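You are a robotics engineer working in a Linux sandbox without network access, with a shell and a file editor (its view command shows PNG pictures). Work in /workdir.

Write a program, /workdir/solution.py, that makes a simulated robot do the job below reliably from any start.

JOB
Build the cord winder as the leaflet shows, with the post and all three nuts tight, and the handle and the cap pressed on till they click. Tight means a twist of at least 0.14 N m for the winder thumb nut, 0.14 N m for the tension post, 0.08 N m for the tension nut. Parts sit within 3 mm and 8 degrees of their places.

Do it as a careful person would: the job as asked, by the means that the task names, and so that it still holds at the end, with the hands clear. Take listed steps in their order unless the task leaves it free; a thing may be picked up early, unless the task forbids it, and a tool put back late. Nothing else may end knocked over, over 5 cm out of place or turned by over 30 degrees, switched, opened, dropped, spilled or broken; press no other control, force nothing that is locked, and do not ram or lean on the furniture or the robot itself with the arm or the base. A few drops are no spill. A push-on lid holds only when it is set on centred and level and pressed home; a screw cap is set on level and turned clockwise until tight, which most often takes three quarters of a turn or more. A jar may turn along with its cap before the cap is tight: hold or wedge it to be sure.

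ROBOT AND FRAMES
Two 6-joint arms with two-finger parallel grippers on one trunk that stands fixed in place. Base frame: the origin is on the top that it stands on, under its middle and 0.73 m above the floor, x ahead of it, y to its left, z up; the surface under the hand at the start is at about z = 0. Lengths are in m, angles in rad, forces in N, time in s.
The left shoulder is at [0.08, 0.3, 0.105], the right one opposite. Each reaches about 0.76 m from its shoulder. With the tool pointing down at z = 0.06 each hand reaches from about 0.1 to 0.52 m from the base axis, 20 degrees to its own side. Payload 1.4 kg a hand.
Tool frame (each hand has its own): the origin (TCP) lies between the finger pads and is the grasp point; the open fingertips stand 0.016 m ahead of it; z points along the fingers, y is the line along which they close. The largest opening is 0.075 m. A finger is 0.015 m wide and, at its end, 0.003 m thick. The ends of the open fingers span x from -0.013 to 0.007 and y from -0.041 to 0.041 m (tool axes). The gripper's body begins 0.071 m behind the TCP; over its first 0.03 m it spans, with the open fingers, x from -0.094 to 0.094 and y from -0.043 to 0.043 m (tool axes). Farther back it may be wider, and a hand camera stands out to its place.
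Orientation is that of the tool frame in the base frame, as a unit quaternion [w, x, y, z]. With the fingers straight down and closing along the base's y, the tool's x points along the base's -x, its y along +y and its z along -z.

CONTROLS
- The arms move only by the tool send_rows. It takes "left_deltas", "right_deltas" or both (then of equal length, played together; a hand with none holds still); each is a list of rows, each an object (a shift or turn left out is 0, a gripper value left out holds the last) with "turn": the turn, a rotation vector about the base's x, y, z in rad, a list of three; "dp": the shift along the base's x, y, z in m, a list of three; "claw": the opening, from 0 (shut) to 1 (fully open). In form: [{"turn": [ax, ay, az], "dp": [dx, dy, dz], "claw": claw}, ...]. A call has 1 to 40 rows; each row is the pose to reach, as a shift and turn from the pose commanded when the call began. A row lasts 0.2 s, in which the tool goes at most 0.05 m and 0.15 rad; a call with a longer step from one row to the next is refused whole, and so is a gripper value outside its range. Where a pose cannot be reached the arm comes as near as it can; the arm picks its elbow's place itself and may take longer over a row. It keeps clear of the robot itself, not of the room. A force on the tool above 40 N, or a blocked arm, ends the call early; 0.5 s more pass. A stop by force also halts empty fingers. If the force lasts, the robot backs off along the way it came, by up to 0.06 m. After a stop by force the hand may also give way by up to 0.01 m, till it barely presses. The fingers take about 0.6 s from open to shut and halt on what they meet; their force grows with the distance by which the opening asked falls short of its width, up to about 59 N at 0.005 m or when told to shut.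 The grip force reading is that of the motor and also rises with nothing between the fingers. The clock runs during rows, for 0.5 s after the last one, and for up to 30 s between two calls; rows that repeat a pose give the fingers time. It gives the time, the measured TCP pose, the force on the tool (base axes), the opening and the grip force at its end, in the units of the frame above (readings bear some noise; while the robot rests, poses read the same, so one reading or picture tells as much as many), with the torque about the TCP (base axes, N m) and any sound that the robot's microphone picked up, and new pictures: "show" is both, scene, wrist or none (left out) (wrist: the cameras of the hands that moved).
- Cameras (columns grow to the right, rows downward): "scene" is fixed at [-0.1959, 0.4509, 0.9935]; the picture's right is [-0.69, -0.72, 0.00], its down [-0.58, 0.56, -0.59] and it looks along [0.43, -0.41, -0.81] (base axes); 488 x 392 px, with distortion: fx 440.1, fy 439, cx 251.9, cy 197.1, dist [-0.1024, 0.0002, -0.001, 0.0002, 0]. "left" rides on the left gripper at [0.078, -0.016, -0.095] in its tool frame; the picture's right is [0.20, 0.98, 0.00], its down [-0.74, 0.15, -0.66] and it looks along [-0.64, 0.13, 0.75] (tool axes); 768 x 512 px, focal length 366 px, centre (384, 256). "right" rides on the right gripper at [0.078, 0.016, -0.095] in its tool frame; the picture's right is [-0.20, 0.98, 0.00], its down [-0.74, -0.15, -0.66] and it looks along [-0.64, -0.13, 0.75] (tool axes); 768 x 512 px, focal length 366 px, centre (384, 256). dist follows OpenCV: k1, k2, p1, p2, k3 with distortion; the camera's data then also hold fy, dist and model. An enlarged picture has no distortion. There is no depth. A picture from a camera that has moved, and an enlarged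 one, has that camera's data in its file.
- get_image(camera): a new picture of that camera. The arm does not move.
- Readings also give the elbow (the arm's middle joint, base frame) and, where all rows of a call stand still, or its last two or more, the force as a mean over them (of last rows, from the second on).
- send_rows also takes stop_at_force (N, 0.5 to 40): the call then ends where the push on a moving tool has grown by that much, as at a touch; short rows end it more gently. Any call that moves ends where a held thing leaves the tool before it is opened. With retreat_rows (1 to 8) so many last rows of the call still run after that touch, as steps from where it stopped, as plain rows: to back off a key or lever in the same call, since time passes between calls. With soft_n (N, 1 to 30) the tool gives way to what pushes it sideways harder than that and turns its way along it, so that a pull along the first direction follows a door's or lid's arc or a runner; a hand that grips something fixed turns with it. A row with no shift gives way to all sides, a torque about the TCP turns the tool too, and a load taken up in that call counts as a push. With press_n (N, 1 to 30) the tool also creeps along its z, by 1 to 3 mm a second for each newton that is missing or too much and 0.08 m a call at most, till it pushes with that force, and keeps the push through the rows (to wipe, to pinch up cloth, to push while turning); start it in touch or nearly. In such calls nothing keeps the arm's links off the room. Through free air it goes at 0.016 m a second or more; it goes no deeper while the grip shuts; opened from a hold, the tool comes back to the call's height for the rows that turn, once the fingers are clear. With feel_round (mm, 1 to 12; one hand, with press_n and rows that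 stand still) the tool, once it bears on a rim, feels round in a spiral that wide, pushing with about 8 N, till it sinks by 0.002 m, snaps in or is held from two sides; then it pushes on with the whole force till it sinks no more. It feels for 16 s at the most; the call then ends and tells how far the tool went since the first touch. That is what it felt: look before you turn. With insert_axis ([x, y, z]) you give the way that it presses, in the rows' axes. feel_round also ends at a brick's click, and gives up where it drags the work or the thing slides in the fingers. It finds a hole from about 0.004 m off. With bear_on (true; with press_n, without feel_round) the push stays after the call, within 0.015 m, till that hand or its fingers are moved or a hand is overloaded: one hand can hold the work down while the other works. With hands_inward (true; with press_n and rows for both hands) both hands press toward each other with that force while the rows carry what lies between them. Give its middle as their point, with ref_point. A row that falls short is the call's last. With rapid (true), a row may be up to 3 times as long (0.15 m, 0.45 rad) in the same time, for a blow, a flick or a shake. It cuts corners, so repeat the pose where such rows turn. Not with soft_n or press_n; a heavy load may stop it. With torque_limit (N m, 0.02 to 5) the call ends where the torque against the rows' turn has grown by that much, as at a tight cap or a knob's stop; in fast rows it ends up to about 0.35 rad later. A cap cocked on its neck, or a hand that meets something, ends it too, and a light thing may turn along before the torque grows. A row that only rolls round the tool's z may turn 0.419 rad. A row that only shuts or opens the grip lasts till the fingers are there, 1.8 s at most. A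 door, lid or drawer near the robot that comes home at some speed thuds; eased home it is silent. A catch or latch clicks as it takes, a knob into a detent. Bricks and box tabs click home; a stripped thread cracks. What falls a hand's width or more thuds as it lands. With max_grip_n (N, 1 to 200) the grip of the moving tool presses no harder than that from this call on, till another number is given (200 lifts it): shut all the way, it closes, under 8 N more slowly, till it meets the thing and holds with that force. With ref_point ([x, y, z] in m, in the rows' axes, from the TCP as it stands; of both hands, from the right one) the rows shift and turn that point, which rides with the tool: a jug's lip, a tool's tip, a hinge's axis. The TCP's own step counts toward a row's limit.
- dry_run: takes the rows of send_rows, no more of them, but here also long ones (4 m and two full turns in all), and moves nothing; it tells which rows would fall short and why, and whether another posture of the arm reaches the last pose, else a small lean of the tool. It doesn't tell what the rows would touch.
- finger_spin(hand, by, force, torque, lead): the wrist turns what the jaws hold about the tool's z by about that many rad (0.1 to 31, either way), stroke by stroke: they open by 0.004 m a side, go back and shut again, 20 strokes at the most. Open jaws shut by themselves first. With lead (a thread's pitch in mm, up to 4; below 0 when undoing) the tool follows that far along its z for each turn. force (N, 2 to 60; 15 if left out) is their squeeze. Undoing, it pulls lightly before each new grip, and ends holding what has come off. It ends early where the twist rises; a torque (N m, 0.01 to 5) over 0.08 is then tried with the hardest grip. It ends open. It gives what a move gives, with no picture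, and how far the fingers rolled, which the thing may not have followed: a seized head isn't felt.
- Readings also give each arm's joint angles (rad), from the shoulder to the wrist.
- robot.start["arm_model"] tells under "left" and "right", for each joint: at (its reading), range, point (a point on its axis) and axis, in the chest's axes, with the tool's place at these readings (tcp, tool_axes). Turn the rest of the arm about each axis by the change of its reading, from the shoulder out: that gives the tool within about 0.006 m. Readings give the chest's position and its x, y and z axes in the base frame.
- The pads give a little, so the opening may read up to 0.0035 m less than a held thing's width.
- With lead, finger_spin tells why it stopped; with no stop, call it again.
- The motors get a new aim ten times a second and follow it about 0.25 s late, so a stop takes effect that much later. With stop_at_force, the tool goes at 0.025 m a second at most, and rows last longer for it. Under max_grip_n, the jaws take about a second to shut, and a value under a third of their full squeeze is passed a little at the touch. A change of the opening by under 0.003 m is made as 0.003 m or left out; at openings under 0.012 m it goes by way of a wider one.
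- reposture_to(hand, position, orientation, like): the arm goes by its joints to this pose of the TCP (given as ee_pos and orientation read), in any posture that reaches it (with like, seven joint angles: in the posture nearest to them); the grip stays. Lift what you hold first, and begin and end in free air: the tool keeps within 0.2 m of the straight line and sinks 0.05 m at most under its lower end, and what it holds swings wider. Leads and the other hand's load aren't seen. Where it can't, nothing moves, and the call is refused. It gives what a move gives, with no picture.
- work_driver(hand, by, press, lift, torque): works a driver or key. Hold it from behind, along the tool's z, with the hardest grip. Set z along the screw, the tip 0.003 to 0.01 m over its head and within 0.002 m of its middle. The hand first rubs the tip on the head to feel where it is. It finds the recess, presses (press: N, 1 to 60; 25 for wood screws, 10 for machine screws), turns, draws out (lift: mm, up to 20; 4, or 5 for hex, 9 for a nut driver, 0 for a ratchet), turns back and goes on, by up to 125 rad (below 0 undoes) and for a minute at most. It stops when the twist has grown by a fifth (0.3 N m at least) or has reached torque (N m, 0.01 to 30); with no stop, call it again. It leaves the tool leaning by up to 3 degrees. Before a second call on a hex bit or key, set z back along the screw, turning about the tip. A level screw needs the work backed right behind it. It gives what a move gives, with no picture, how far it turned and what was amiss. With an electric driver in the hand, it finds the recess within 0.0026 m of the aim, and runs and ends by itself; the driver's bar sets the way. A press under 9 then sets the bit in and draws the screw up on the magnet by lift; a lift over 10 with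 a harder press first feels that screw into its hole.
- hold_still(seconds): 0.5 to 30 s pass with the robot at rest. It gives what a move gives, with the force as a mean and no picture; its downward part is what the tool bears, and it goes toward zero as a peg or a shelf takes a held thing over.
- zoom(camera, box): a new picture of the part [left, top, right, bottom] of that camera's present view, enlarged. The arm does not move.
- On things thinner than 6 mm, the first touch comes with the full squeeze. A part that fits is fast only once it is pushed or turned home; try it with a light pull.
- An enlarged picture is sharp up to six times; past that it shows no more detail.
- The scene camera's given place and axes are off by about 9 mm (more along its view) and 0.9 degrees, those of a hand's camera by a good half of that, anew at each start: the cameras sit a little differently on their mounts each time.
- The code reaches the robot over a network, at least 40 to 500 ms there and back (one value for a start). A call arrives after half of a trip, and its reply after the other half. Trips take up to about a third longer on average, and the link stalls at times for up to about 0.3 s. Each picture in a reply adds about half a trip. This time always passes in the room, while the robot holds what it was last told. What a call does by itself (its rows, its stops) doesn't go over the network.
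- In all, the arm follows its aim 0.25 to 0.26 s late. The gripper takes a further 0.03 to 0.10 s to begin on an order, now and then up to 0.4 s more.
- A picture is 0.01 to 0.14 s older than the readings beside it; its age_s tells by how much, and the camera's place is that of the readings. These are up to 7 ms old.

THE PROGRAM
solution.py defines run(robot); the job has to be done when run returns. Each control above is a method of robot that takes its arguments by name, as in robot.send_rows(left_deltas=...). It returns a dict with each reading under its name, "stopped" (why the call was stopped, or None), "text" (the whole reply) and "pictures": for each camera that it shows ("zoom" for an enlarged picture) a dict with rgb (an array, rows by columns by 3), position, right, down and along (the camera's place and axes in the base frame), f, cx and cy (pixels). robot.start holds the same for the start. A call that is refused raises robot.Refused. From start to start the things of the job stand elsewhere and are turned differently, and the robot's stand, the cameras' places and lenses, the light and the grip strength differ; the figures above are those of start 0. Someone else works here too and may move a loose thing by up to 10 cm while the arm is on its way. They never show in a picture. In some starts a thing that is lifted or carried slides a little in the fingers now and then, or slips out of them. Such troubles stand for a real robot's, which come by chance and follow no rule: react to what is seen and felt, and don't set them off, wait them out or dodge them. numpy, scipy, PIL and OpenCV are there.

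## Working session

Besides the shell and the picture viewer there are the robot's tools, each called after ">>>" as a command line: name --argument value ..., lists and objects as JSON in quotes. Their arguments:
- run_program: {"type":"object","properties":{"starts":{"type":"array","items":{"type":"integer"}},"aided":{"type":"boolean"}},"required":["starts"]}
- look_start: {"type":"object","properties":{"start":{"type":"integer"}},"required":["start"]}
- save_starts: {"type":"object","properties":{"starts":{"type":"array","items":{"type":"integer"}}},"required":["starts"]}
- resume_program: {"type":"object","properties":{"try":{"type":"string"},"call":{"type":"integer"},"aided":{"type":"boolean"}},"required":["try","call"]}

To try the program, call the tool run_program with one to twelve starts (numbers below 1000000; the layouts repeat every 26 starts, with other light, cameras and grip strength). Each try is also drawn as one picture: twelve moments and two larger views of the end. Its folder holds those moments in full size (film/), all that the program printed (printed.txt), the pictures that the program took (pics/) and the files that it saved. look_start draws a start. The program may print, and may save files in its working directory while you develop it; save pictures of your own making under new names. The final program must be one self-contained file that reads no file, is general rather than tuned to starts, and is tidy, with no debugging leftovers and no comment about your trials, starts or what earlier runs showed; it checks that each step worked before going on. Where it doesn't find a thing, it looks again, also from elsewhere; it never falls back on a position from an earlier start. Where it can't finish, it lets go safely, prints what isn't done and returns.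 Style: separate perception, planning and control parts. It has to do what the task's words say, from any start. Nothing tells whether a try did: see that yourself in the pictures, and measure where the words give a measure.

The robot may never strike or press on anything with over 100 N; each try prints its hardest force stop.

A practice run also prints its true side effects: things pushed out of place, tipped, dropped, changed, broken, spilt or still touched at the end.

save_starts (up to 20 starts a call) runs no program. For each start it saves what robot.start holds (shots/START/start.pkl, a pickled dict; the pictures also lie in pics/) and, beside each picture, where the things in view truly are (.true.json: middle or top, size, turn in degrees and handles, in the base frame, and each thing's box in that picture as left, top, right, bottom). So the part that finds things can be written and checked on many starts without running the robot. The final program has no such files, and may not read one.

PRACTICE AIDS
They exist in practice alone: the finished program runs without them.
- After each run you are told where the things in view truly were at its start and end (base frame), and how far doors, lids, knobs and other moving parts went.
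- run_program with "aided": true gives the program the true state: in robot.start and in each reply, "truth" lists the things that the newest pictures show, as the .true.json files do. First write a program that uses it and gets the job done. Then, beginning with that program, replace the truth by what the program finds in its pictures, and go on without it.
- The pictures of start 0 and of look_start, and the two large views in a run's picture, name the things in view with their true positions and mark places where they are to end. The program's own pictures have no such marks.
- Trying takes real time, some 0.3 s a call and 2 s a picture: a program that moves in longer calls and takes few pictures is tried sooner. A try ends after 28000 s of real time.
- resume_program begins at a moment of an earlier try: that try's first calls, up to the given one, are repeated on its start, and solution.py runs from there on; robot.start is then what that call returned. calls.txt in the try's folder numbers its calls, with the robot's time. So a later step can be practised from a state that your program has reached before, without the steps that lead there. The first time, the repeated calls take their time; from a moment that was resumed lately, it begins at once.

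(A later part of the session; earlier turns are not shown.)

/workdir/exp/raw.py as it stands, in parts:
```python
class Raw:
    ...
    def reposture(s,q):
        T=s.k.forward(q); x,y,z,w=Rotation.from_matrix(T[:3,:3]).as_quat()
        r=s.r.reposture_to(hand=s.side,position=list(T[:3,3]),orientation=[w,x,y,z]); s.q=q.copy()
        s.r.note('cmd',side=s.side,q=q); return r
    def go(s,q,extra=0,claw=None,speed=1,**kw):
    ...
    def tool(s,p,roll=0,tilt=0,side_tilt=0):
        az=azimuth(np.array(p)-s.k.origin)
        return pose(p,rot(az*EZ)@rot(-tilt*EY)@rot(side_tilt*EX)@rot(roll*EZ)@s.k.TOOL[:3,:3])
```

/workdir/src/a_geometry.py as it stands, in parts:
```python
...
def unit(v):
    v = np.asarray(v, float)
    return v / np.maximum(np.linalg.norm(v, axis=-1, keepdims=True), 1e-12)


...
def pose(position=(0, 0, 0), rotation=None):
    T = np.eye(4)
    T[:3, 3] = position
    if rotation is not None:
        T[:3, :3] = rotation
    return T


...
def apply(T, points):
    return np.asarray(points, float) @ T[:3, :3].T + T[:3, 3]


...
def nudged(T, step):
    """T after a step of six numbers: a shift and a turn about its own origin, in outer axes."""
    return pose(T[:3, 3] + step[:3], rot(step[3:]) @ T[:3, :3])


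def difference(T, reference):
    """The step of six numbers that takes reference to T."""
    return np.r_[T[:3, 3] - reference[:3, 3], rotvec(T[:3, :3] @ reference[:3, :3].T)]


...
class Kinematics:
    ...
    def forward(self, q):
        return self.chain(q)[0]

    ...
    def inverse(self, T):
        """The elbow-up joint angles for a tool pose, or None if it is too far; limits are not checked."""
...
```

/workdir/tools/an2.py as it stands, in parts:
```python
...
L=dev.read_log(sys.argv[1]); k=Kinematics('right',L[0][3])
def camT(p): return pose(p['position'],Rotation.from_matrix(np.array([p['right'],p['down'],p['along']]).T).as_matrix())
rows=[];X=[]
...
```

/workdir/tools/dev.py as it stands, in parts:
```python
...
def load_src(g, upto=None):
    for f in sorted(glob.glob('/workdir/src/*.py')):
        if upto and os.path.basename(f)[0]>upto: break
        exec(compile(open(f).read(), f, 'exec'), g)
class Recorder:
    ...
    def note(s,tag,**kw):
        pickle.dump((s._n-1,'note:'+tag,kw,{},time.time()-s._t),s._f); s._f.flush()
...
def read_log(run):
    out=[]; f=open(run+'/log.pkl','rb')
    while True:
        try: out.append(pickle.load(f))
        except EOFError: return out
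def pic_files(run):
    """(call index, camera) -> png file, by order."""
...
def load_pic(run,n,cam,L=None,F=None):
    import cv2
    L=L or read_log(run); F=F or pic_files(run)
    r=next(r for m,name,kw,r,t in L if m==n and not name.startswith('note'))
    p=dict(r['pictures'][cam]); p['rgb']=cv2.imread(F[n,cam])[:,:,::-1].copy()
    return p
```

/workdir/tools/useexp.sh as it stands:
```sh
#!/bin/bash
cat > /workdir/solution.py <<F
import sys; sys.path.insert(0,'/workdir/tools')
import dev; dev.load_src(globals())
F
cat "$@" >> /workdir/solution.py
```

```bash
cd /workdir; cat > src/b_mesh.py <<'E'


# ======================================================================================
# Shapes
# ======================================================================================

def ring(radius, z, count, centre=(0, 0)):
    """A loop of points in mm; radius is a number or one number for each point."""
    angles = np.arange(count) * 2 * np.pi / count
    return np.c_[centre[0] + radius * np.cos(angles), centre[1] + radius * np.sin(angles), np.full(count, z)]


def lathe(profile, count=32, centre=(0, 0)):
    """A solid of revolution. Its (radius, z) profile runs outward along the bottom, up, and back in."""
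    evened = 2 / (1 + np.cos(np.pi / count)) if count > 6 else 1
    return np.array([ring(np.asarray(r) * evened, z, count, centre) for r, z in profile])


def cylinder(radius, bottom, top, count=24, centre=(0, 0)):
    return lathe([(0, bottom), (radius, bottom), (radius, top), (0, top)], count, centre)


def prism(outline, bottom, top):
    """A star-shaped, anticlockwise outline drawn out along z."""
    outline = np.asarray(outline, float)
    middle = np.tile(outline.mean(0), (len(outline), 1))
    levels = [(middle, bottom), (outline, bottom), (outline, top), (middle, top)]
    return np.array([np.c_[xy, np.full(len(xy), z)] for xy, z in levels])


def rounded_box(x0, x1, y0, y1, radius=0.0):
    steps = np.linspace(0, np.pi / 2, 5 if radius else 1)
    corners = [(x1 - radius, y1 - radius), (x0 + radius, y1 - radius),
               (x0 + radius, y0 + radius), (x1 - radius, y0 + radius)]
    return np.array([(x + radius * np.cos(a + k * np.pi / 2), y + radius * np.sin(a + k * np.pi / 2))
                     for k, (x, y) in enumerate(corners) for a in steps])


def gear_outline(teeth, root, tip, root_width, tip_width):
    """Teeth as trapezia, the first one along x."""
    tooth = np.array([(root, -root_width / 2), (tip, -tip_width / 2), (tip, tip_width / 2), (root, root_width / 2)])
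    return np.vstack([tooth @ rot(EZ * k * 2 * np.pi / teeth)[:2, :2].T for k in range(teeth)])


class Mesh:
    """Solids, each a stack of loops in mm, with the edges that can show in a picture."""

    CREASE = np.cos(38 * DEG)

    def __init__(self, *solids):
        self.solids = solids
        vertices, quads, edges, sides, used = [], [], [], [], 0
        for loops in solids:
            here = used + np.arange(loops.shape[0] * loops.shape[1]).reshape(loops.shape[:2])
            beside, above = np.roll(here, -1, 1), np.roll(here, -1, 0)
            quads.append(np.stack([here, beside, np.roll(beside, -1, 0), above], -1).reshape(-1, 4))
            edges += [np.stack([here, beside], -1), np.stack([above, here], -1)]
            sides += [np.stack([here, np.roll(here, 1, 0)], -1), np.stack([here, np.roll(here, 1, 1)], -1)]
            vertices.append(loops.reshape(-1, 3) * MM)
            used += here.size
        self.vertices, self.quads = np.vstack(vertices), np.vstack(quads)
        corners = self.vertices[self.quads]
        areas = np.cross(corners[:, 2] - corners[:, 0], corners[:, 3] - corners[:, 1])
        self.normals, self.middles = unit(areas), corners.mean(1)
        self.areas = np.linalg.norm(areas, axis=1) / 2
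        edges, sides = (np.vstack([a.reshape(-1, 2) for a in group]) for group in (edges, sides))
        real = (self.areas[sides] > 1e-11).all(1)
        self.edges, self.sides = edges[real], sides[real]
        self.sharp = np.einsum("ij,ij->i", *self.normals[self.sides.T]) < self.CREASE
        self.centre = (self.vertices.min(0) + self.vertices.max(0)) / 2
        self.size = np.linalg.norm(self.vertices - self.centre, axis=1).max()

    def facing(self, eye):
        return (np.einsum("ij,ij->i", self.normals, eye - self.middles) > 0) & (self.areas > 1e-11)

    def reach_of_rays(self, eye, points):
        """How far along each ray from the eye to a point the mesh is met, as a share of the way."""
        rays = points - eye
        share = np.full(len(points), np.inf)
        near = np.linalg.norm(np.cross(unit(rays), self.centre - eye), axis=1) < self.size
        if near.any():
            quads = self.quads[self.facing(eye)]
            a, b, c = (self.vertices[np.vstack([quads[:, :3], quads[:, [0, 2, 3]]])] - eye).transpose(1, 0, 2)
            volume = np.einsum("ij,ij->i", a, np.cross(b, c))
            solid = np.abs(volume) > 1e-13
            weights = [(rays[near] @ (np.cross(p, q)[solid] / volume[solid, None]).T)
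                       for p, q in ((b, c), (c, a), (a, b))]
            inside = (weights[0] >= 0) & (weights[1] >= 0) & (weights[2] >= 0)
            share[near] = 1 / np.maximum((sum(weights) * inside).max(1, initial=0), 1e-9)
        return share

    def hides(self, eye, points, slack=0.6 * MM):
        return self.reach_of_rays(eye, points) < 1 - slack / np.linalg.norm(points - eye, axis=1)

    def edge_points(self, eye, count):
        """Evenly spread points on the creases and contours that face the eye.

        Gives the points, the edges' directions (the front face lies to their left), and which are contours."""
        front = self.facing(eye)[self.sides]
        contour = front[:, 0] != front[:, 1]
        chosen = np.flatnonzero(contour | (self.sharp & front[:, 0]))
        ends = np.where(front[chosen, :1], self.edges[chosen], self.edges[chosen, ::-1])
        a, b = self.vertices[ends.T]
        lengths = np.linalg.norm(unit(b - eye) - unit(a - eye), axis=1)
        total = np.cumsum(lengths)
        marks = (np.arange(count) + 0.5) * total[-1] / count
        index = np.searchsorted(total, marks)
        along = 1 - (total[index] - marks) / lengths[index]
        self.last_samples = ends[index], along
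        return a[index] + (b - a)[index] * along[:, None], unit(b - a)[index], contour[chosen][index]
E
cat > src/d_picture.py <<'E'


# ======================================================================================
# Perception: pictures and fitting shapes to them
# ======================================================================================

class Picture:
    """A pinhole picture with its colour gradients."""

    CHANNELS = np.array([[0.33, 0.34, 0.33], [1.0, -1.0, 0.0], [0.4, 0.4, -0.8]], np.float32)

    def __init__(self, data):
        self.rgb = data["rgb"]
        self.height, self.width = self.rgb.shape[:2]
        self.f, self.centre = data["f"], np.array([data["cx"], data["cy"]]) - 0.5
        axes = np.array([data["right"], data["down"], data["along"]]).T
        self.read_pose = pose(data["position"], Rotation.from_matrix(axes).as_matrix())
        self._gradients = {}

    def project(self, points):
        return self.f * points[..., :2] / np.maximum(points[..., 2:], 1e-3) + self.centre

    def rays(self, pixels):
        flat = (np.asarray(pixels, float) - self.centre) / self.f
        return np.concatenate([flat, np.ones_like(flat[..., :1])], -1)

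    def contains(self, pixels, border=0):
        return ((pixels >= border) & (pixels <= np.array([self.width, self.height]) - 1 - border)).all(-1)

    def gradients(self, blur):
        """The gradients of brightness and two colour differences along columns and rows, in units of the grain."""
        if blur not in self._gradients:
            channels = cv2.transform(self.rgb.astype(np.float32), self.CHANNELS)
            smooth = cv2.GaussianBlur(channels, (0, 0), blur)
            dx, dy = (cv2.Sobel(smooth, cv2.CV_32F, *order, scale=1 / 8) for order in ((1, 0), (0, 1)))
            grain = np.median(np.abs(dx[::4, ::4]), axis=(0, 1)) * 1.5 + 0.15 / blur
            self._gradients[blur] = dx / grain, dy / grain
        return self._gradients[blur]

    def edge_strength(self, pixels, normals, blur):
        """How strong an edge with the given normal is at each of the pixels (rows: normals)."""
        dx, dy = (sample(g, pixels) for g in self.gradients(blur))
        nx, ny = normals.astype(np.float32).T[:, :, None, None]
        across = np.sqrt(((dx * nx + dy * ny) ** 2).sum(-1))
        along = np.sqrt(((dx * ny - dy * nx) ** 2).sum(-1))
        return np.maximum(across - along, 0)


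def sample(image, pixels):
    pixels = np.ascontiguousarray(pixels, np.float32)
    flat = pixels.ndim == 2
    values = cv2.remap(image, pixels[None] if flat else pixels, None, cv2.INTER_LINEAR, borderMode=cv2.BORDER_REPLICATE)
    return values[0] if flat else values


class Edges:
    """The edge points of a mesh that a picture should show; poses are in the camera's axes."""

    def __init__(self, picture, mesh, T, others=(), count=400):
        eye = inv(T)[:3, 3]
        points, directions, contour = mesh.edge_points(eye, count)
        seen = apply(T, points)
        keep = (seen[:, 2] > 0.02) & picture.contains(picture.project(seen), 3)
        keep[keep] = ~mesh.hides(eye, points[keep])
        self.unhidden = max(keep.sum(), 1)
        for other, place in others:
            back = inv(place)
            keep[keep] = ~other.hides(back[:3, 3], apply(back, seen[keep]))
        self.keep = keep
        self.picture, self.mesh = picture, mesh
        self.points, self.directions, self.contour = points[keep], directions[keep], contour[keep]

    def __len__(self):
        return len(self.points)

    def drawn(self, T):
        """Pixels, and normals that point away from the front face."""
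        seen = apply(T, self.points)
        pixels = self.picture.project(seen)
        tangent = unit(self.picture.project(seen + 1e-4 * self.directions @ T[:3, :3].T) - pixels)
        return pixels, np.c_[-tangent[:, 1], tangent[:, 0]]

    def jacobian(self, T, normals):
        """How each point moves along its normal with a step of the pose."""
        seen = apply(T, self.points)
        pull = np.c_[normals, -np.einsum("ij,ij->i", normals, seen[:, :2]) / seen[:, 2]] * self.picture.f / seen[:, 2:]
        return np.hstack([pull, np.cross(seen - T[:3, 3], pull)])

    def search(self, T, reach):
        """For each point the offset to the likeliest edge along its normal, and how sure that edge is."""
        pixels, normals = self.drawn(T)
        blur = 1.0 if reach < 7 else 1.6
        spacing = max(0.5, reach / 16)
        steps = np.arange(-reach - spacing, reach + 1.5 * spacing, spacing)
        strength = self.picture.edge_strength(pixels[:, None] + steps[:, None] * normals[:, None], normals, blur)
        before, middle, after = strength[:, :-2], strength[:, 1:-1], strength[:, 2:]
        merit = (middle > before) * (middle >= after) * np.log1p((middle / 3) ** 2) * np.exp(-1.5 * (steps[1:-1] / reach) ** 2)
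        rows, best = np.arange(len(pixels)), merit.argmax(1)
        before, middle, after = before[rows, best], middle[rows, best], after[rows, best]
        offsets = steps[1 + best] + spacing * np.clip(0.5 * (after - before) / np.maximum(2 * middle - before - after, 1e-6), -0.5, 0.5)
        sureness = (merit[rows, best] > 0) * middle ** 3 / (middle ** 3 + 4 ** 3)
        return offsets, sureness, normals


class Fit:
    """A mesh's pose in the camera's axes, with the information that the picture gave and the share of edges found."""

    def __init__(self, T, information, support, visible):
        self.pose, self.information, self.support, self.visible = T, information, support, visible


def fit_edges(picture, mesh, T, prior, spread, others=(), reaches=(10, 6, 4, 2.5, 2), count=400):
    """Refine the pose T. The prior pose holds with the covariance spread (of a step of six numbers)."""
    firmness = np.linalg.inv(spread)
    edges = None
    for turn, reach in enumerate(reaches):
        if turn % 2 == 0:
            edges = Edges(picture, mesh, T, others, count)
        if len(edges) < 8:
            return Fit(T, np.zeros((6, 6)), 0.0, 0.0)
        offsets, sureness, normals = edges.search(T, reach)
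        J = edges.jacobian(T, normals)
        scale, away, step = max(0.3 * reach, 0.6), difference(T, prior), np.zeros(6)
        worth = min(1.0, 40 / len(edges)) / scale ** 2
        for _ in range(5):
            agreement = sureness / (1 + ((offsets - J @ step) / scale) ** 2) ** 1.5
            information = (J.T * agreement) @ J * worth
            step = np.linalg.solve(information + firmness, J.T @ (agreement * offsets) * worth - firmness @ away)
        T = nudged(T, step)
    support = (sureness * (np.abs(offsets - J @ step) < 1.2)).mean()
    return Fit(T, information, support, len(edges) / edges.unhidden)
E
cat > tools/viz.py <<'E'
import cv2, numpy as np, os
def overlay(g,pic,items,gamma=0.7,scale=1,others=(),count=700,crop=None):
    im=(255*(pic.rgb[:,:,::-1]/255.)**gamma).astype(np.uint8)
    allpx=[]
    for it in items:
        mesh,T=it[:2]
        e=g['Edges'](pic,mesh,T,others,count)
        if len(e): allpx.append((e.drawn(T)[0],it[2] if len(it)>2 else (0,255,0)))
    x0=y0=0
    if crop is not None and allpx:
        P=np.vstack([p for p,c in allpx]); c=(P.min(0)+P.max(0))/2; h=max(np.ptp(P,axis=0).max()/2*1.25,20)
        x0,y0=c-h; scale=crop/(2*h)
        im=cv2.warpAffine(im,np.array([[scale,0,-x0*scale],[0,scale,-y0*scale]]),(crop,crop),flags=cv2.INTER_CUBIC)
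    elif scale!=1:
        im=cv2.warpAffine(im,np.array([[scale,0,0],[0,scale,0]],float),(int(pic.width*scale),int(pic.height*scale)),flags=cv2.INTER_CUBIC)
    im=np.ascontiguousarray(im)
    for P,c in allpx:
        for p in (P-[x0,y0])*scale:
            x,y=int(round(p[0])),int(round(p[1]))
            if 0<=x<im.shape[1] and 0<=y<im.shape[0]: im[y,x]=c; im[y,min(x+1,im.shape[1]-1)]=c
    return im
def sheet(ims,out,cols,labels=None):
    if os.path.exists(out): os.remove(out)
    h=max(i.shape[0] for i in ims); w=max(i.shape[1] for i in ims)
    M=np.zeros(((len(ims)+cols-1)//cols*h,cols*w,3),np.uint8)
    for k,i in enumerate(ims):
        i=np.ascontiguousarray(i)
        if labels: cv2.putText(i,str(labels[k]),(3,12),0,0.42,(0,255,255),1)
        M[k//cols*h:k//cols*h+i.shape[0],k%cols*w:k%cols*w+i.shape[1]]=i
    cv2.imwrite(out,M)
E
cat > tools/plate0.py <<'E'
import sys,time,pickle; sys.path.insert(0,'/workdir/tools')
import dev,viz; dev.load_src(globals())
np.set_printoptions(precision=2,suppress=True,linewidth=170)
P0=dict(x0=-160,x1=130,w=48,h=14,rc=8,bx0=-149,bx1=115,by=36,bw=7.5,bh=1.2,hx=5.8,bt=19,cx=-101,ix=-40.5,cw=17,iw=12,rw=11,wh=15,sr=5,tr=3,cs=54,ct=66,is_=34,it=43,rs=85,rt=97,px=60,pr=3,sx=105,sw=3,sl=6.5)
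def plate(p):
    g=type('P',(),p)
    S=[prism(rounded_box(g.x0,g.x1,-g.w,g.w,g.rc),0,g.h),cylinder(g.pr,g.h-1,g.h+.02,16,(g.px,0)),prism(rounded_box(g.sx-g.sw,g.sx+g.sw,-g.sl,g.sl),g.h-1,g.h+.02)]
    for x in(g.bx0,g.bx1):
        for y in(-g.by,g.by): S+=[cylinder(g.bw,g.h-1,g.h+g.bh,20,(x,y))]
    for x,w,s,t in((g.cx,g.cw,g.cs,g.ct),(g.ix,g.iw,g.is_,g.it),(0,g.rw,g.rs,g.rt)):
        S+=[cylinder(w,g.h-1,g.wh,24,(x,0)),lathe([(0,g.wh-.5),(g.sr,g.wh-.5),(g.sr,s),(g.tr,s+.5),(g.tr,t),(0,t)],16,(x,0))]
    return Mesh(*S)
if __name__=='__main__':
    run='/workdir/runs/005_start0'; L=dev.read_log(run); F=dev.pic_files(run)
    pic=Picture(dev.load_pic(run,2,'right',L,F)); m=plate(P0)
    obj=np.array([[115,-36,19],[115,36,19],[-149,-36,19],[-149,36,19],[105,0,14],[0,0,97],[-101,0,66],[0,0,15]])*MM
    img=np.array([[226,87],[266,190],[695,29],[645,149],[262,139],[440,198],[626,143],[424,121]],float)
    ok,rv,tv=cv2.solvePnP(obj,img,np.array([[pic.f,0,384],[0,pic.f,256],[0,0,1]]),None,flags=cv2.SOLVEPNP_SQPNP)
    T=pose(tv.ravel(),rot(rv.ravel())); print(difference(pic.read_pose@T,np.eye(4))*[1e3,1e3,1e3,57.3,57.3,57.3])
    t=time.time(); f=fit_edges(pic,m,T,T,np.diag([.01]*3+[.1]*3)**2,count=900); print(time.time()-t,f.support)
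    pickle.dump(pic.read_pose@f.pose,open('/workdir/v/plateW.pkl','wb'))
    viz.sheet([viz.overlay(globals(),pic,[(m,f.pose)],scale=2,count=2500)[:460,350:1500]],'/workdir/v/a.png',1)
E
python3 tools/plate0.py
```

```text
[ 280.64 -118.38   -2.17   -0.62    1.73  -87.22]
0.1430191993713379 0.60235405
```

View /workdir/v/a.png

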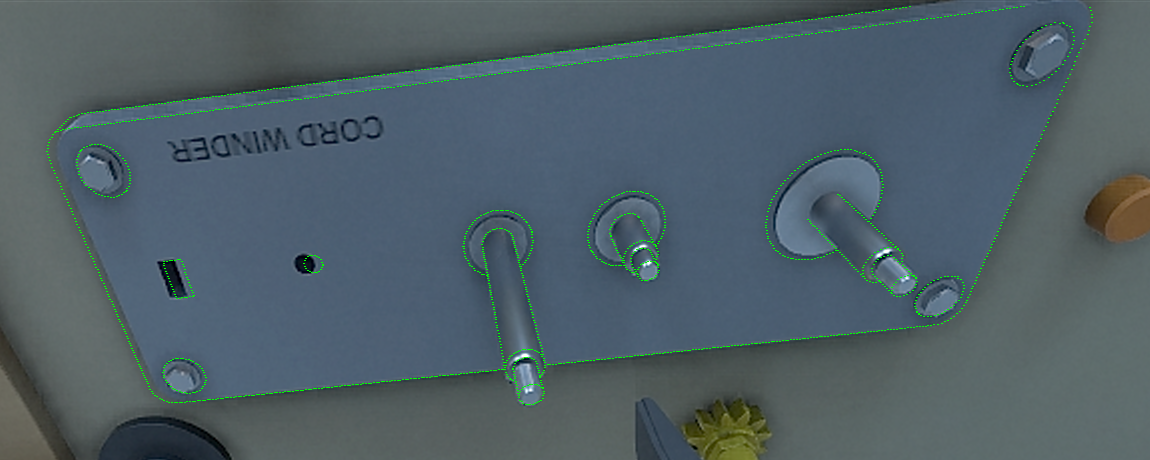

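```bash
cd /workdir; cat > exp/e3.py <<'E'
PARTS0={'crank':([0.36,0.375,0.031],.065),'idler':([0.113,0.041,0.01],.034),'pinion':([0.378,-0.035,0.035],.045),'dflange':([0.37,-0.268,0.006],.034),
'core':([0.147,-0.445,0.022],.033),'tflange':([0.295,-0.6,0.006],.034),'disc1':([0.254,-0.345,0.02],.02),'disc2':([0.254,-0.41,0.023],.02),'guide':([0.37,-0.472,0.041],.04),
'nut':([0.236,-0.456,0.019],.018),'cap':([0.297,0.078,0.006],.015),'handle':([0.137,0.191,0.009],.025),'post':([0.192,-0.563,0.009],.042),'tnut':([0.19,-0.183,0.007],.016),
'hole':([0.307,-0.465,0.02],.02),'pin':([0.25,-0.458,0.02],.02),'boss':([.37,-.345,.02],.025),'spR':([.28,-.12,.085],.025),'spI':([.28,-.08,.03],.025),'spC':([.28,-.02,.05],.03),'slot':([.28,-.205,.014],.035)}
def run(robot):
    robot=dev.Recorder(robot)
    R=Raw(robot,'right'); Lf=Raw(robot,'left')
    R.reposture(R.k.inverse(R.tool([0.32,-0.3,0.15],tilt=0.1)))
    Lf.reposture(Lf.k.inverse(Lf.tool([0.32,0.3,0.15],tilt=0.1)))
    def look(a,p,names,**kw):
        r=a.go(a.k.inverse(a.tool(p,**kw)),extra=4,show='wrist')
        pic=Picture(r['pictures'][a.side])
        for nm in names.split():
            c,rad=PARTS0[nm]; s=apply(inv(pic.read_pose),c); u,v=pic.project(s); h=max(43,pic.f*rad/s[2]+14)
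            if not(0<u<768 and 0<v<512): print('out',nm,p,u,v); continue
            u=np.clip(u,1.5*h,768-1.5*h); v=np.clip(v,h,512-h)
            robot.zoom(camera=a.side,box=[int(u-1.5*h),int(v-h),int(u+1.5*h),int(v+h)]); robot.note('part',name=nm)
    def scene(a):
        p=Picture(robot.start['pictures']['scene']); u,v=p.project(apply(inv(p.read_pose),apply(a.k.forward(a.q),[0,0,-0.09])))
        u=np.clip(u,75,488-75); v=np.clip(v,60,392-60)
        robot.zoom(camera='scene',box=[int(u-75),int(v-60),int(u+75),int(v+60)]); robot.note('part',name='gripper')
    look(R,[0.27,-0.37,0.10],'disc1 disc2 nut hole pin',tilt=0.05)
    look(R,[0.27,-0.40,0.12],'disc1 disc2 guide hole boss dflange',tilt=0.25)
    look(R,[0.37,-0.47,0.13],'guide boss hole',tilt=0.1,roll=-0.6)
    look(R,[0.30,-0.60,0.08],'tflange post',tilt=0.05,roll=0.3)
    look(R,[0.20,-0.57,0.08],'post tflange',tilt=0.05)
    look(R,[0.20,-0.57,0.08],'post tflange guide',tilt=0.05,roll=1.5)
    look(R,[0.13,-0.52,0.10],'core post',tilt=0.0,roll=1.7)
    look(R,[0.15,-0.56,0.10],'core',tilt=0.1,roll=0)
    look(R,[0.10,-0.66,0.08],'',tilt=0.05)
    for claw in (1,0.7,0.4,0.15,0):
        R.go(R.q,extra=4,claw=claw,show='wrist')
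        robot.zoom(camera='right',box=[240,170,540,370]); robot.note('part',name='fingers')
    R.go(R.q,extra=2,claw=1)
    look(R,[0.27,-0.45,0.14],'nut pin disc2 disc1',tilt=0.05,roll=1.9)
    look(R,[0.37,-0.30,0.10],'dflange boss',tilt=0.05)
    look(R,[0.22,-0.20,0.10],'tnut slot spR',tilt=0.0,roll=-0.6)
    look(R,[0.19,-0.13,0.15],'spR spI spC pinion slot',tilt=0.2,roll=-0.9); scene(R)
    look(R,[0.29,-0.10,0.15],'spR spI spC pinion',tilt=0.05,roll=-0.3); scene(R)
    look(R,[0.29,-0.08,0.15],'spR spI spC pinion',tilt=0.05,roll=0.9); scene(R)
    look(R,[0.20,-0.10,0.15],'spR slot tnut',tilt=0.05,roll=-1.9); scene(R)
    look(R,[0.13,-0.02,0.08],'idler',tilt=0.05); scene(R)
    look(R,[0.15,0.05,0.08],'idler handle',tilt=0.05); scene(R)
    look(R,[0.30,-0.3,0.15],'',tilt=0.1)
    look(Lf,[0.36,0.375,0.13],'crank',tilt=0.05)
    look(Lf,[0.26,0.34,0.12],'crank',tilt=0.15)
    look(Lf,[0.35,0.40,0.13],'crank',tilt=0.05,roll=1.5); scene(Lf)
    look(Lf,[0.33,0.33,0.13],'crank',tilt=0.05,roll=-1.6); scene(Lf)
    look(Lf,[0.30,0.08,0.08],'cap pinion',tilt=0.05)
    look(Lf,[0.25,0.12,0.06],'cap',tilt=0.1)
    look(Lf,[0.16,0.13,0.10],'handle idler',tilt=0.0,roll=-0.6)
    look(Lf,[0.2,0.19,0.10],'handle',tilt=0.0,roll=-1.9)
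E
tools/useexp.sh exp/raw.py exp/e3.py; cat > tools/fake.py <<'E'
# runs an experiment against a stub, only to catch reach errors
import sys,pickle,os,numpy as np
os.chdir('/tmp'); g={}; exec(open('/workdir/solution.py').read(),g)
d=pickle.load(open('/workdir/shots/0/start.pkl','rb'))
class F:
    start=d; Refused=KeyError
    def __getattr__(s,n): return lambda **k: d
g['print']=lambda *a:None
g['run'](F()); print('ok')
E
python3 tools/fake.py 2>&1 | tail -5
```

```text
ok
```

>>> run_program --starts '[0]'

```text
start 0: the program ran to its end; ended at 143 s after 105 calls; force stops 0; side effects: none; picture: runs/006_start0/film.png
truly, at the start (base frame, m): crank wheel middle [0.36, 0.375, 0.031], turned 93.0 degrees; idler gear middle [0.113, 0.041, 0.01], turned -129.0 degrees; reel pinion middle [0.378, -0.035, 0.035], turned 163.0 degrees; drive flange middle [0.37, -0.268, 0.006], turned -70.0 degrees; tension disc middle [0.254, -0.345, 0.02], turned -90.0 degrees; tension disc middle [0.254, -0.41, 0.023], turned -90.0 degrees; cord guide middle [0.37, -0.472, 0.041], turned -90.0 degrees; idler cap middle [0.297, 0.078, 0.006], turned -105.0 degrees; crank handle middle [0.137, 0.191, 0.009], turned -176.0 degrees; winder thumb nut middle [0.432, -0.392, 0.007], turned 179.0 degrees; tension post middle [0.192, -0.563, 0.009], turned -130.0 degrees; tension nut middle [0.19, -0.183, 0.007], turned 134.0 degrees; winder parts board middle [0.295, -0.398, 0.013], turned -90.0 degrees; cord winder leaflet middle [0.541, -0.149, 0.133], turned -86.0 degrees; cord cone middle [0.6, -0.43, 0.083], turned -90.0 degrees; cord cone middle [0.59, -0.545, 0.083], turned -90.0 degrees
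truly, at the end (base frame, m): crank wheel middle [0.36, 0.375, 0.031], turned 93.0 degrees; idler gear middle [0.113, 0.041, 0.01], turned -129.0 degrees; reel pinion middle [0.378, -0.035, 0.035], turned 163.0 degrees; drive flange middle [0.37, -0.268, 0.006], turned -70.0 degrees; reel core middle [0.147, -0.445, 0.022], turned 95.0 degrees; top flange middle [0.295, -0.6, 0.006], turned 131.0 degrees; tension disc middle [0.254, -0.345, 0.02], turned -90.0 degrees; tension disc middle [0.254, -0.41, 0.023], turned -90.0 degrees; tension spring middle [0.181, -0.513, 0.007], turned 142.0 degrees; cord guide middle [0.37, -0.472, 0.041], turned -90.0 degrees; winder thumb nut middle [0.236, -0.456, 0.019], turned -66.0 degrees; idler cap middle [0.297, 0.078, 0.006], turned -105.0 degrees; crank handle middle [0.137, 0.191, 0.009], turned -176.0 degrees; winder thumb nut middle [0.432, -0.392, 0.007], turned 179.0 degrees; tension post middle [0.192, -0.563, 0.009], turned -130.0 degrees; tension nut middle [0.19, -0.183, 0.007], turned 134.0 degrees
out disc1 [0.27, -0.4, 0.12] 457.59310692752865 -23.886736693848718
out boss [0.37, -0.47, 0.13] 468.99061670340603 -266.93850060777766
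out post [0.3, -0.6, 0.08] 201.32707806347125 -158.20629964505156
out core [0.15, -0.56, 0.1] 430.5489709442635 -252.8194697676526
out handle [0.16, 0.13, 0.1] 347.5124116776012 -26.432702675992857
```

```bash
cd /workdir; cat > tools/sheets.py <<'E'
import sys; sys.path.insert(0,'/workdir/tools')
import dev,viz,cv2,numpy as np
run=sys.argv[1]; L=dev.read_log(run); F=dev.pic_files(run)
ims=[];lab=[]
size=int(sys.argv[4])
for want in sys.argv[2].split(','):
  for n,name,kw,r,t in L:
    if name=='note:part' and kw['name']==want:
        im=cv2.imread(F[n,'zoom']); im=(255*(im/255.)**.65).astype(np.uint8)
        h,w=im.shape[:2]
        if want not in('fingers','gripper'): im=im[:,(w-h)//2:(w+h)//2]
        ims.append(cv2.resize(im,None,fx=size/h,fy=size/h,interpolation=cv2.INTER_AREA)); lab.append(f'{want} {n}')
viz.sheet(ims,'/workdir/v/a.png',int(sys.argv[3]),lab)
E
python3 tools/sheets.py runs/006_start0 crank,idler,pinion,dflange,core,tflange 5 340
```

```text
(no output)
```

View /workdir/v/a.png

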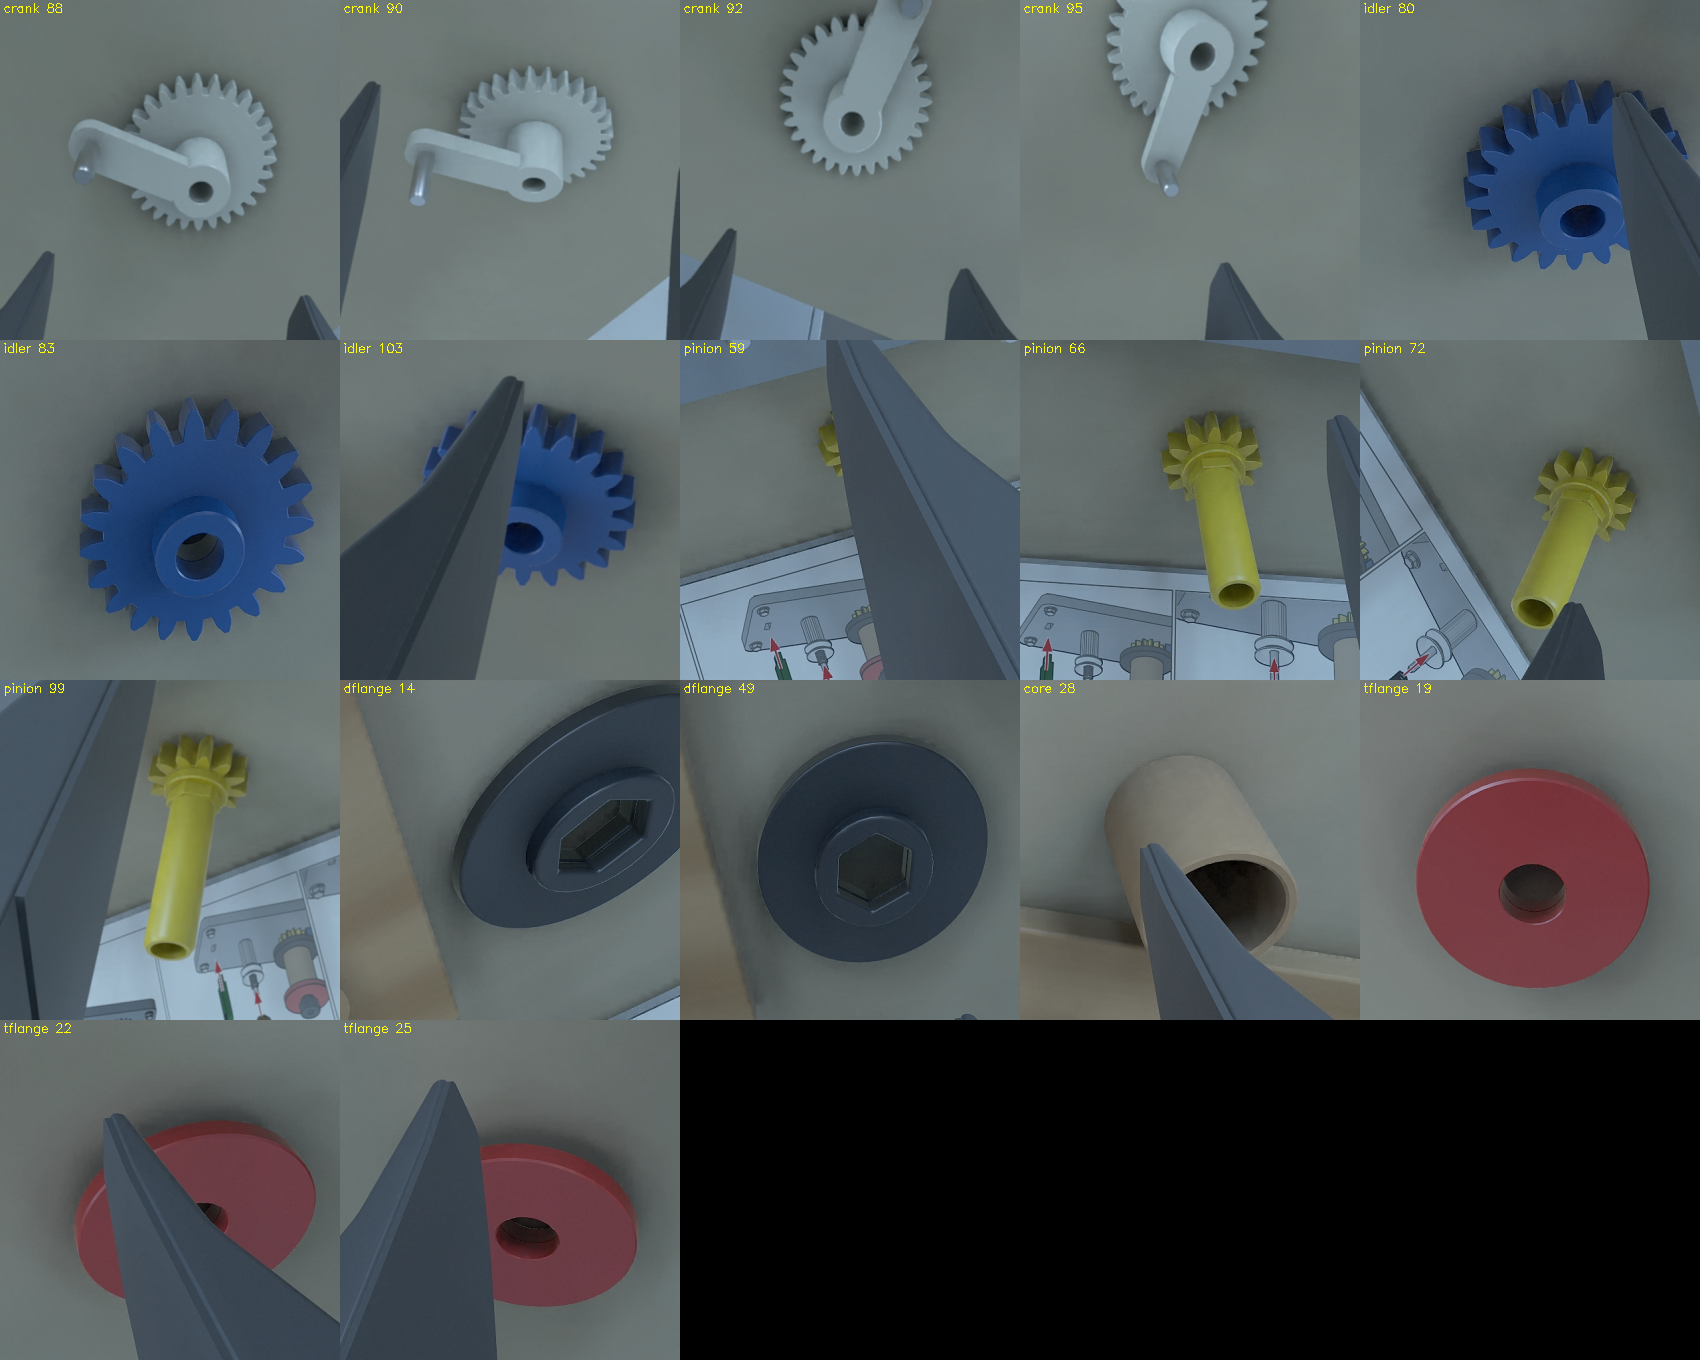

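```bash
cd /workdir; python3 tools/sheets.py runs/006_start0 disc1,disc2,nut,tnut,cap,handle,post,guide,hole,pin,boss 6 280
```

```text
(no output)
```

View /workdir/v/a.png

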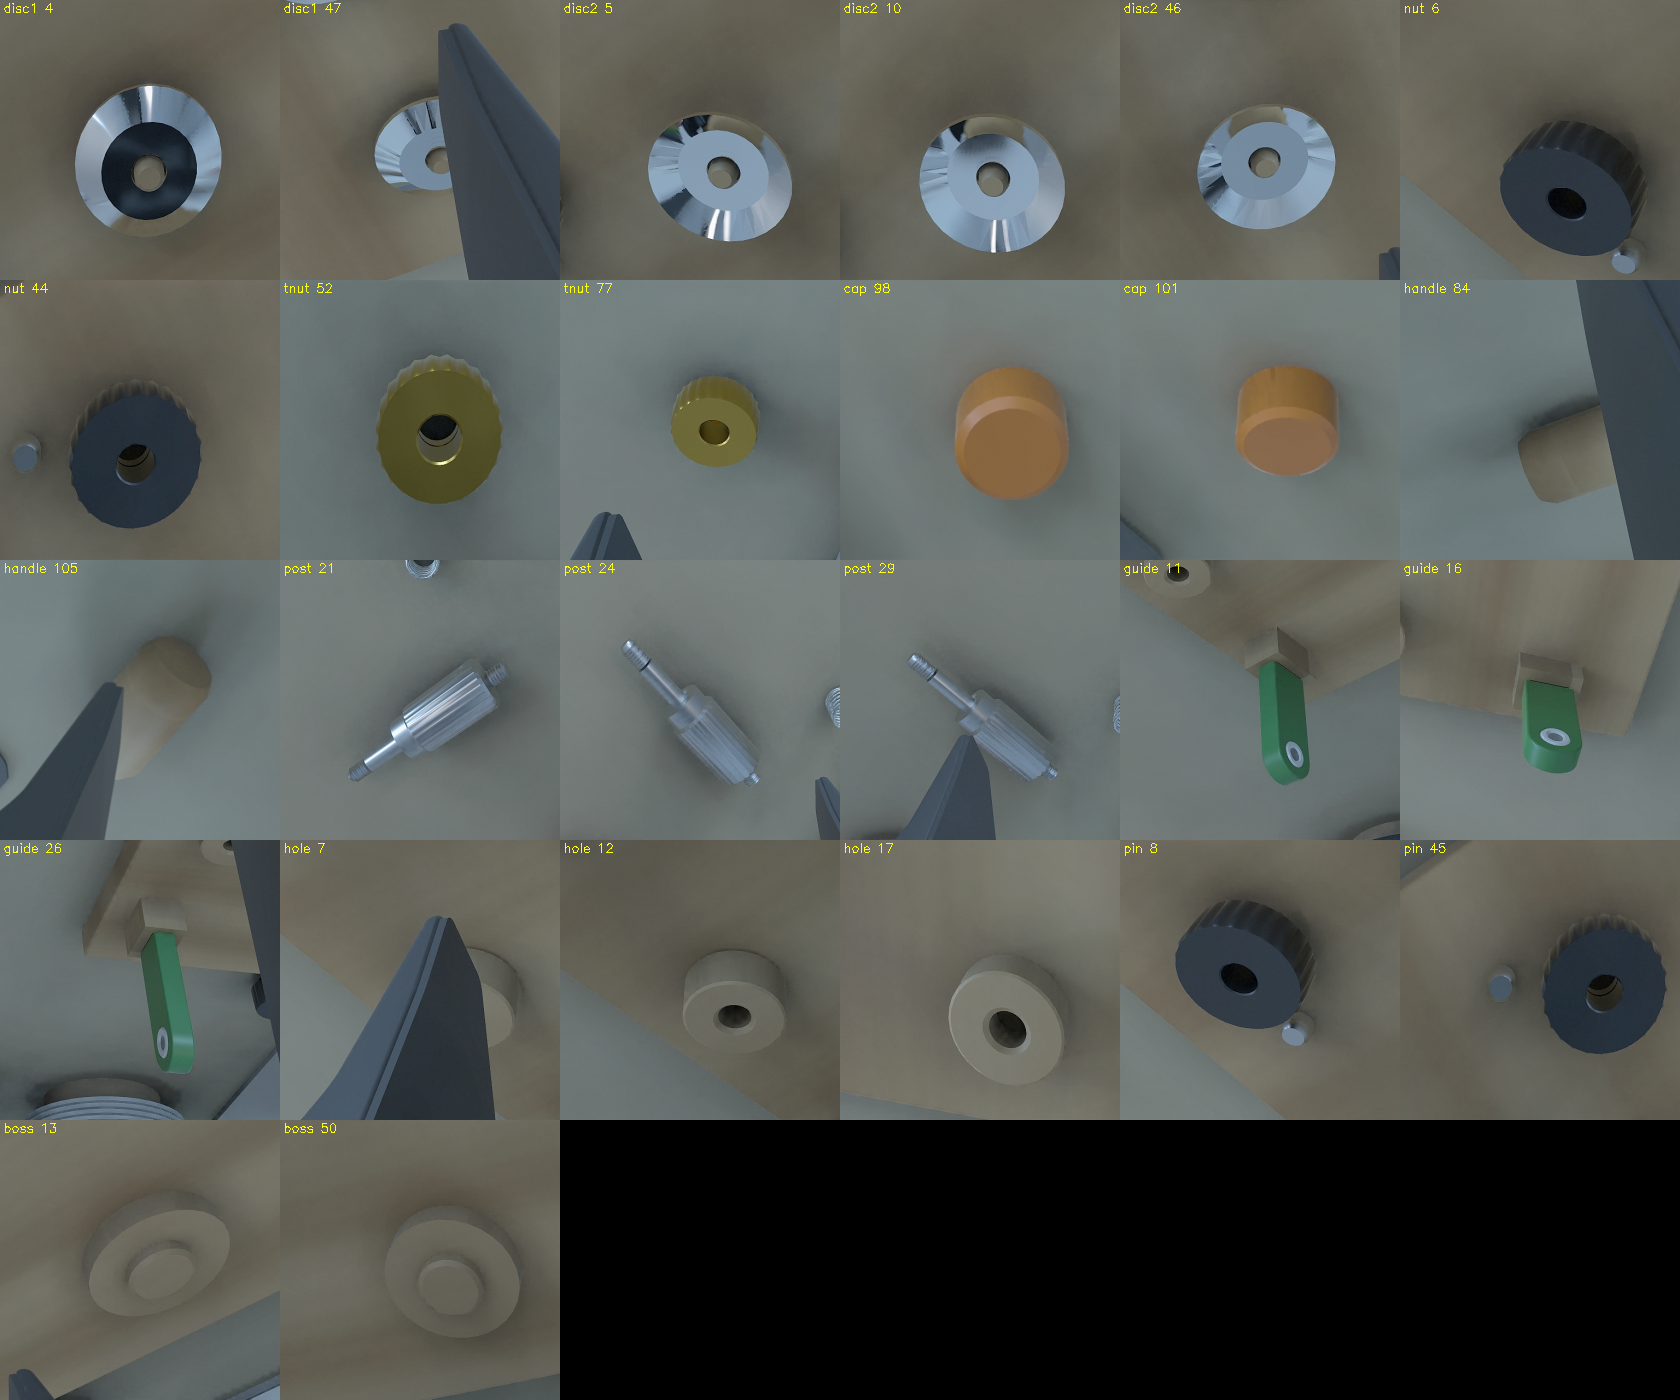

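```bash
cd /workdir
python3 tools/sheets.py runs/006_start0 spR,spI,spC,slot 7 240; mv v/a.png v/b.png;  python3 tools/sheets.py runs/006_start0 gripper 4 340
```

```text
(no output)
```

View /workdir/v/b.png

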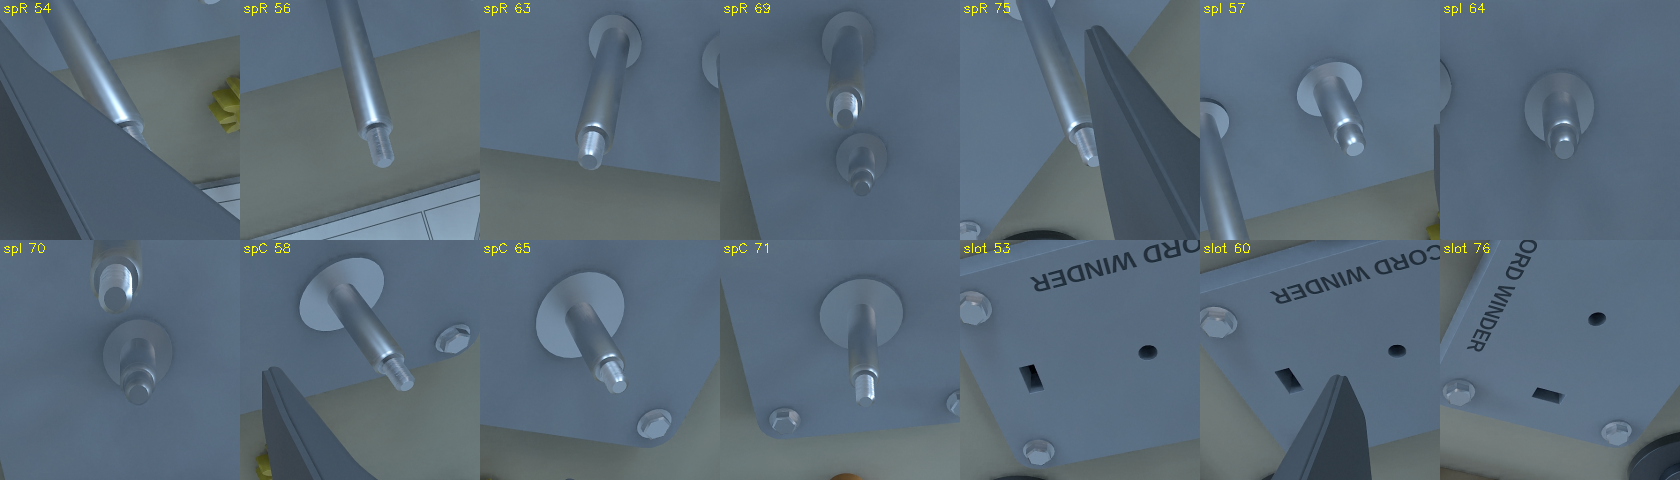

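View /workdir/v/a.png

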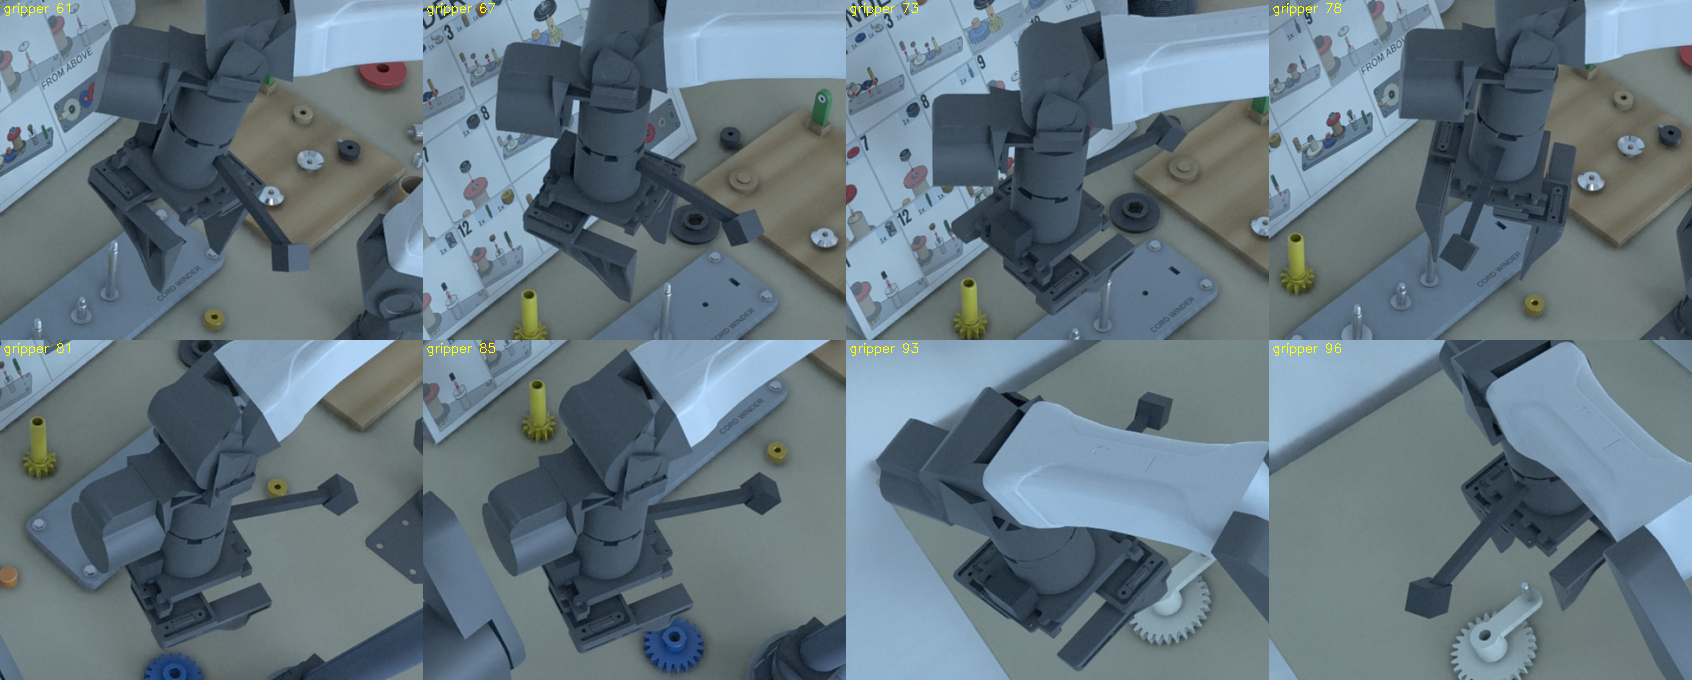

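```bash
cd /workdir; python3 - <<'E'
import sys; sys.path.insert(0,'/workdir/tools')
import dev,viz,cv2,numpy as np
run='runs/006_start0'; L=dev.read_log(run); F=dev.pic_files(run)
ims=[]
for n,name,kw,r,t in L:
    if 30<=n<=42 and 'right_finger_gap' in r: print(n,r['right_finger_gap'])
def grid(im,x0,y0,s):
    for x in range(0,768,20):
        if 0<=(x-x0)*s<im.shape[1]: cv2.line(im,(int((x-x0)*s),0),(int((x-x0)*s),6),(0,255,255)); (x%100==0) and cv2.putText(im,str(x),(int((x-x0)*s),20),0,.45,(0,255,255))
    return im
for n in (31,35):
    im=cv2.imread(F[n,'right'])[170:,100:740]; im=(255*np.clip(im/150.,0,1)**.7).astype(np.uint8)
    ims.append(cv2.resize(im,None,fx=2,fy=2,interpolation=cv2.INTER_CUBIC))
viz.sheet(ims,'v/a.png',1)
E
```

```text
30 0.0749
31 0.0749
32 0.0749
34 0.053
36 0.03
38 0.011
40 0.0
42 0.0746Traceback (most recent call last):
  File "<stdin>", line 12, in <module>
KeyError: (35, 'right')
```

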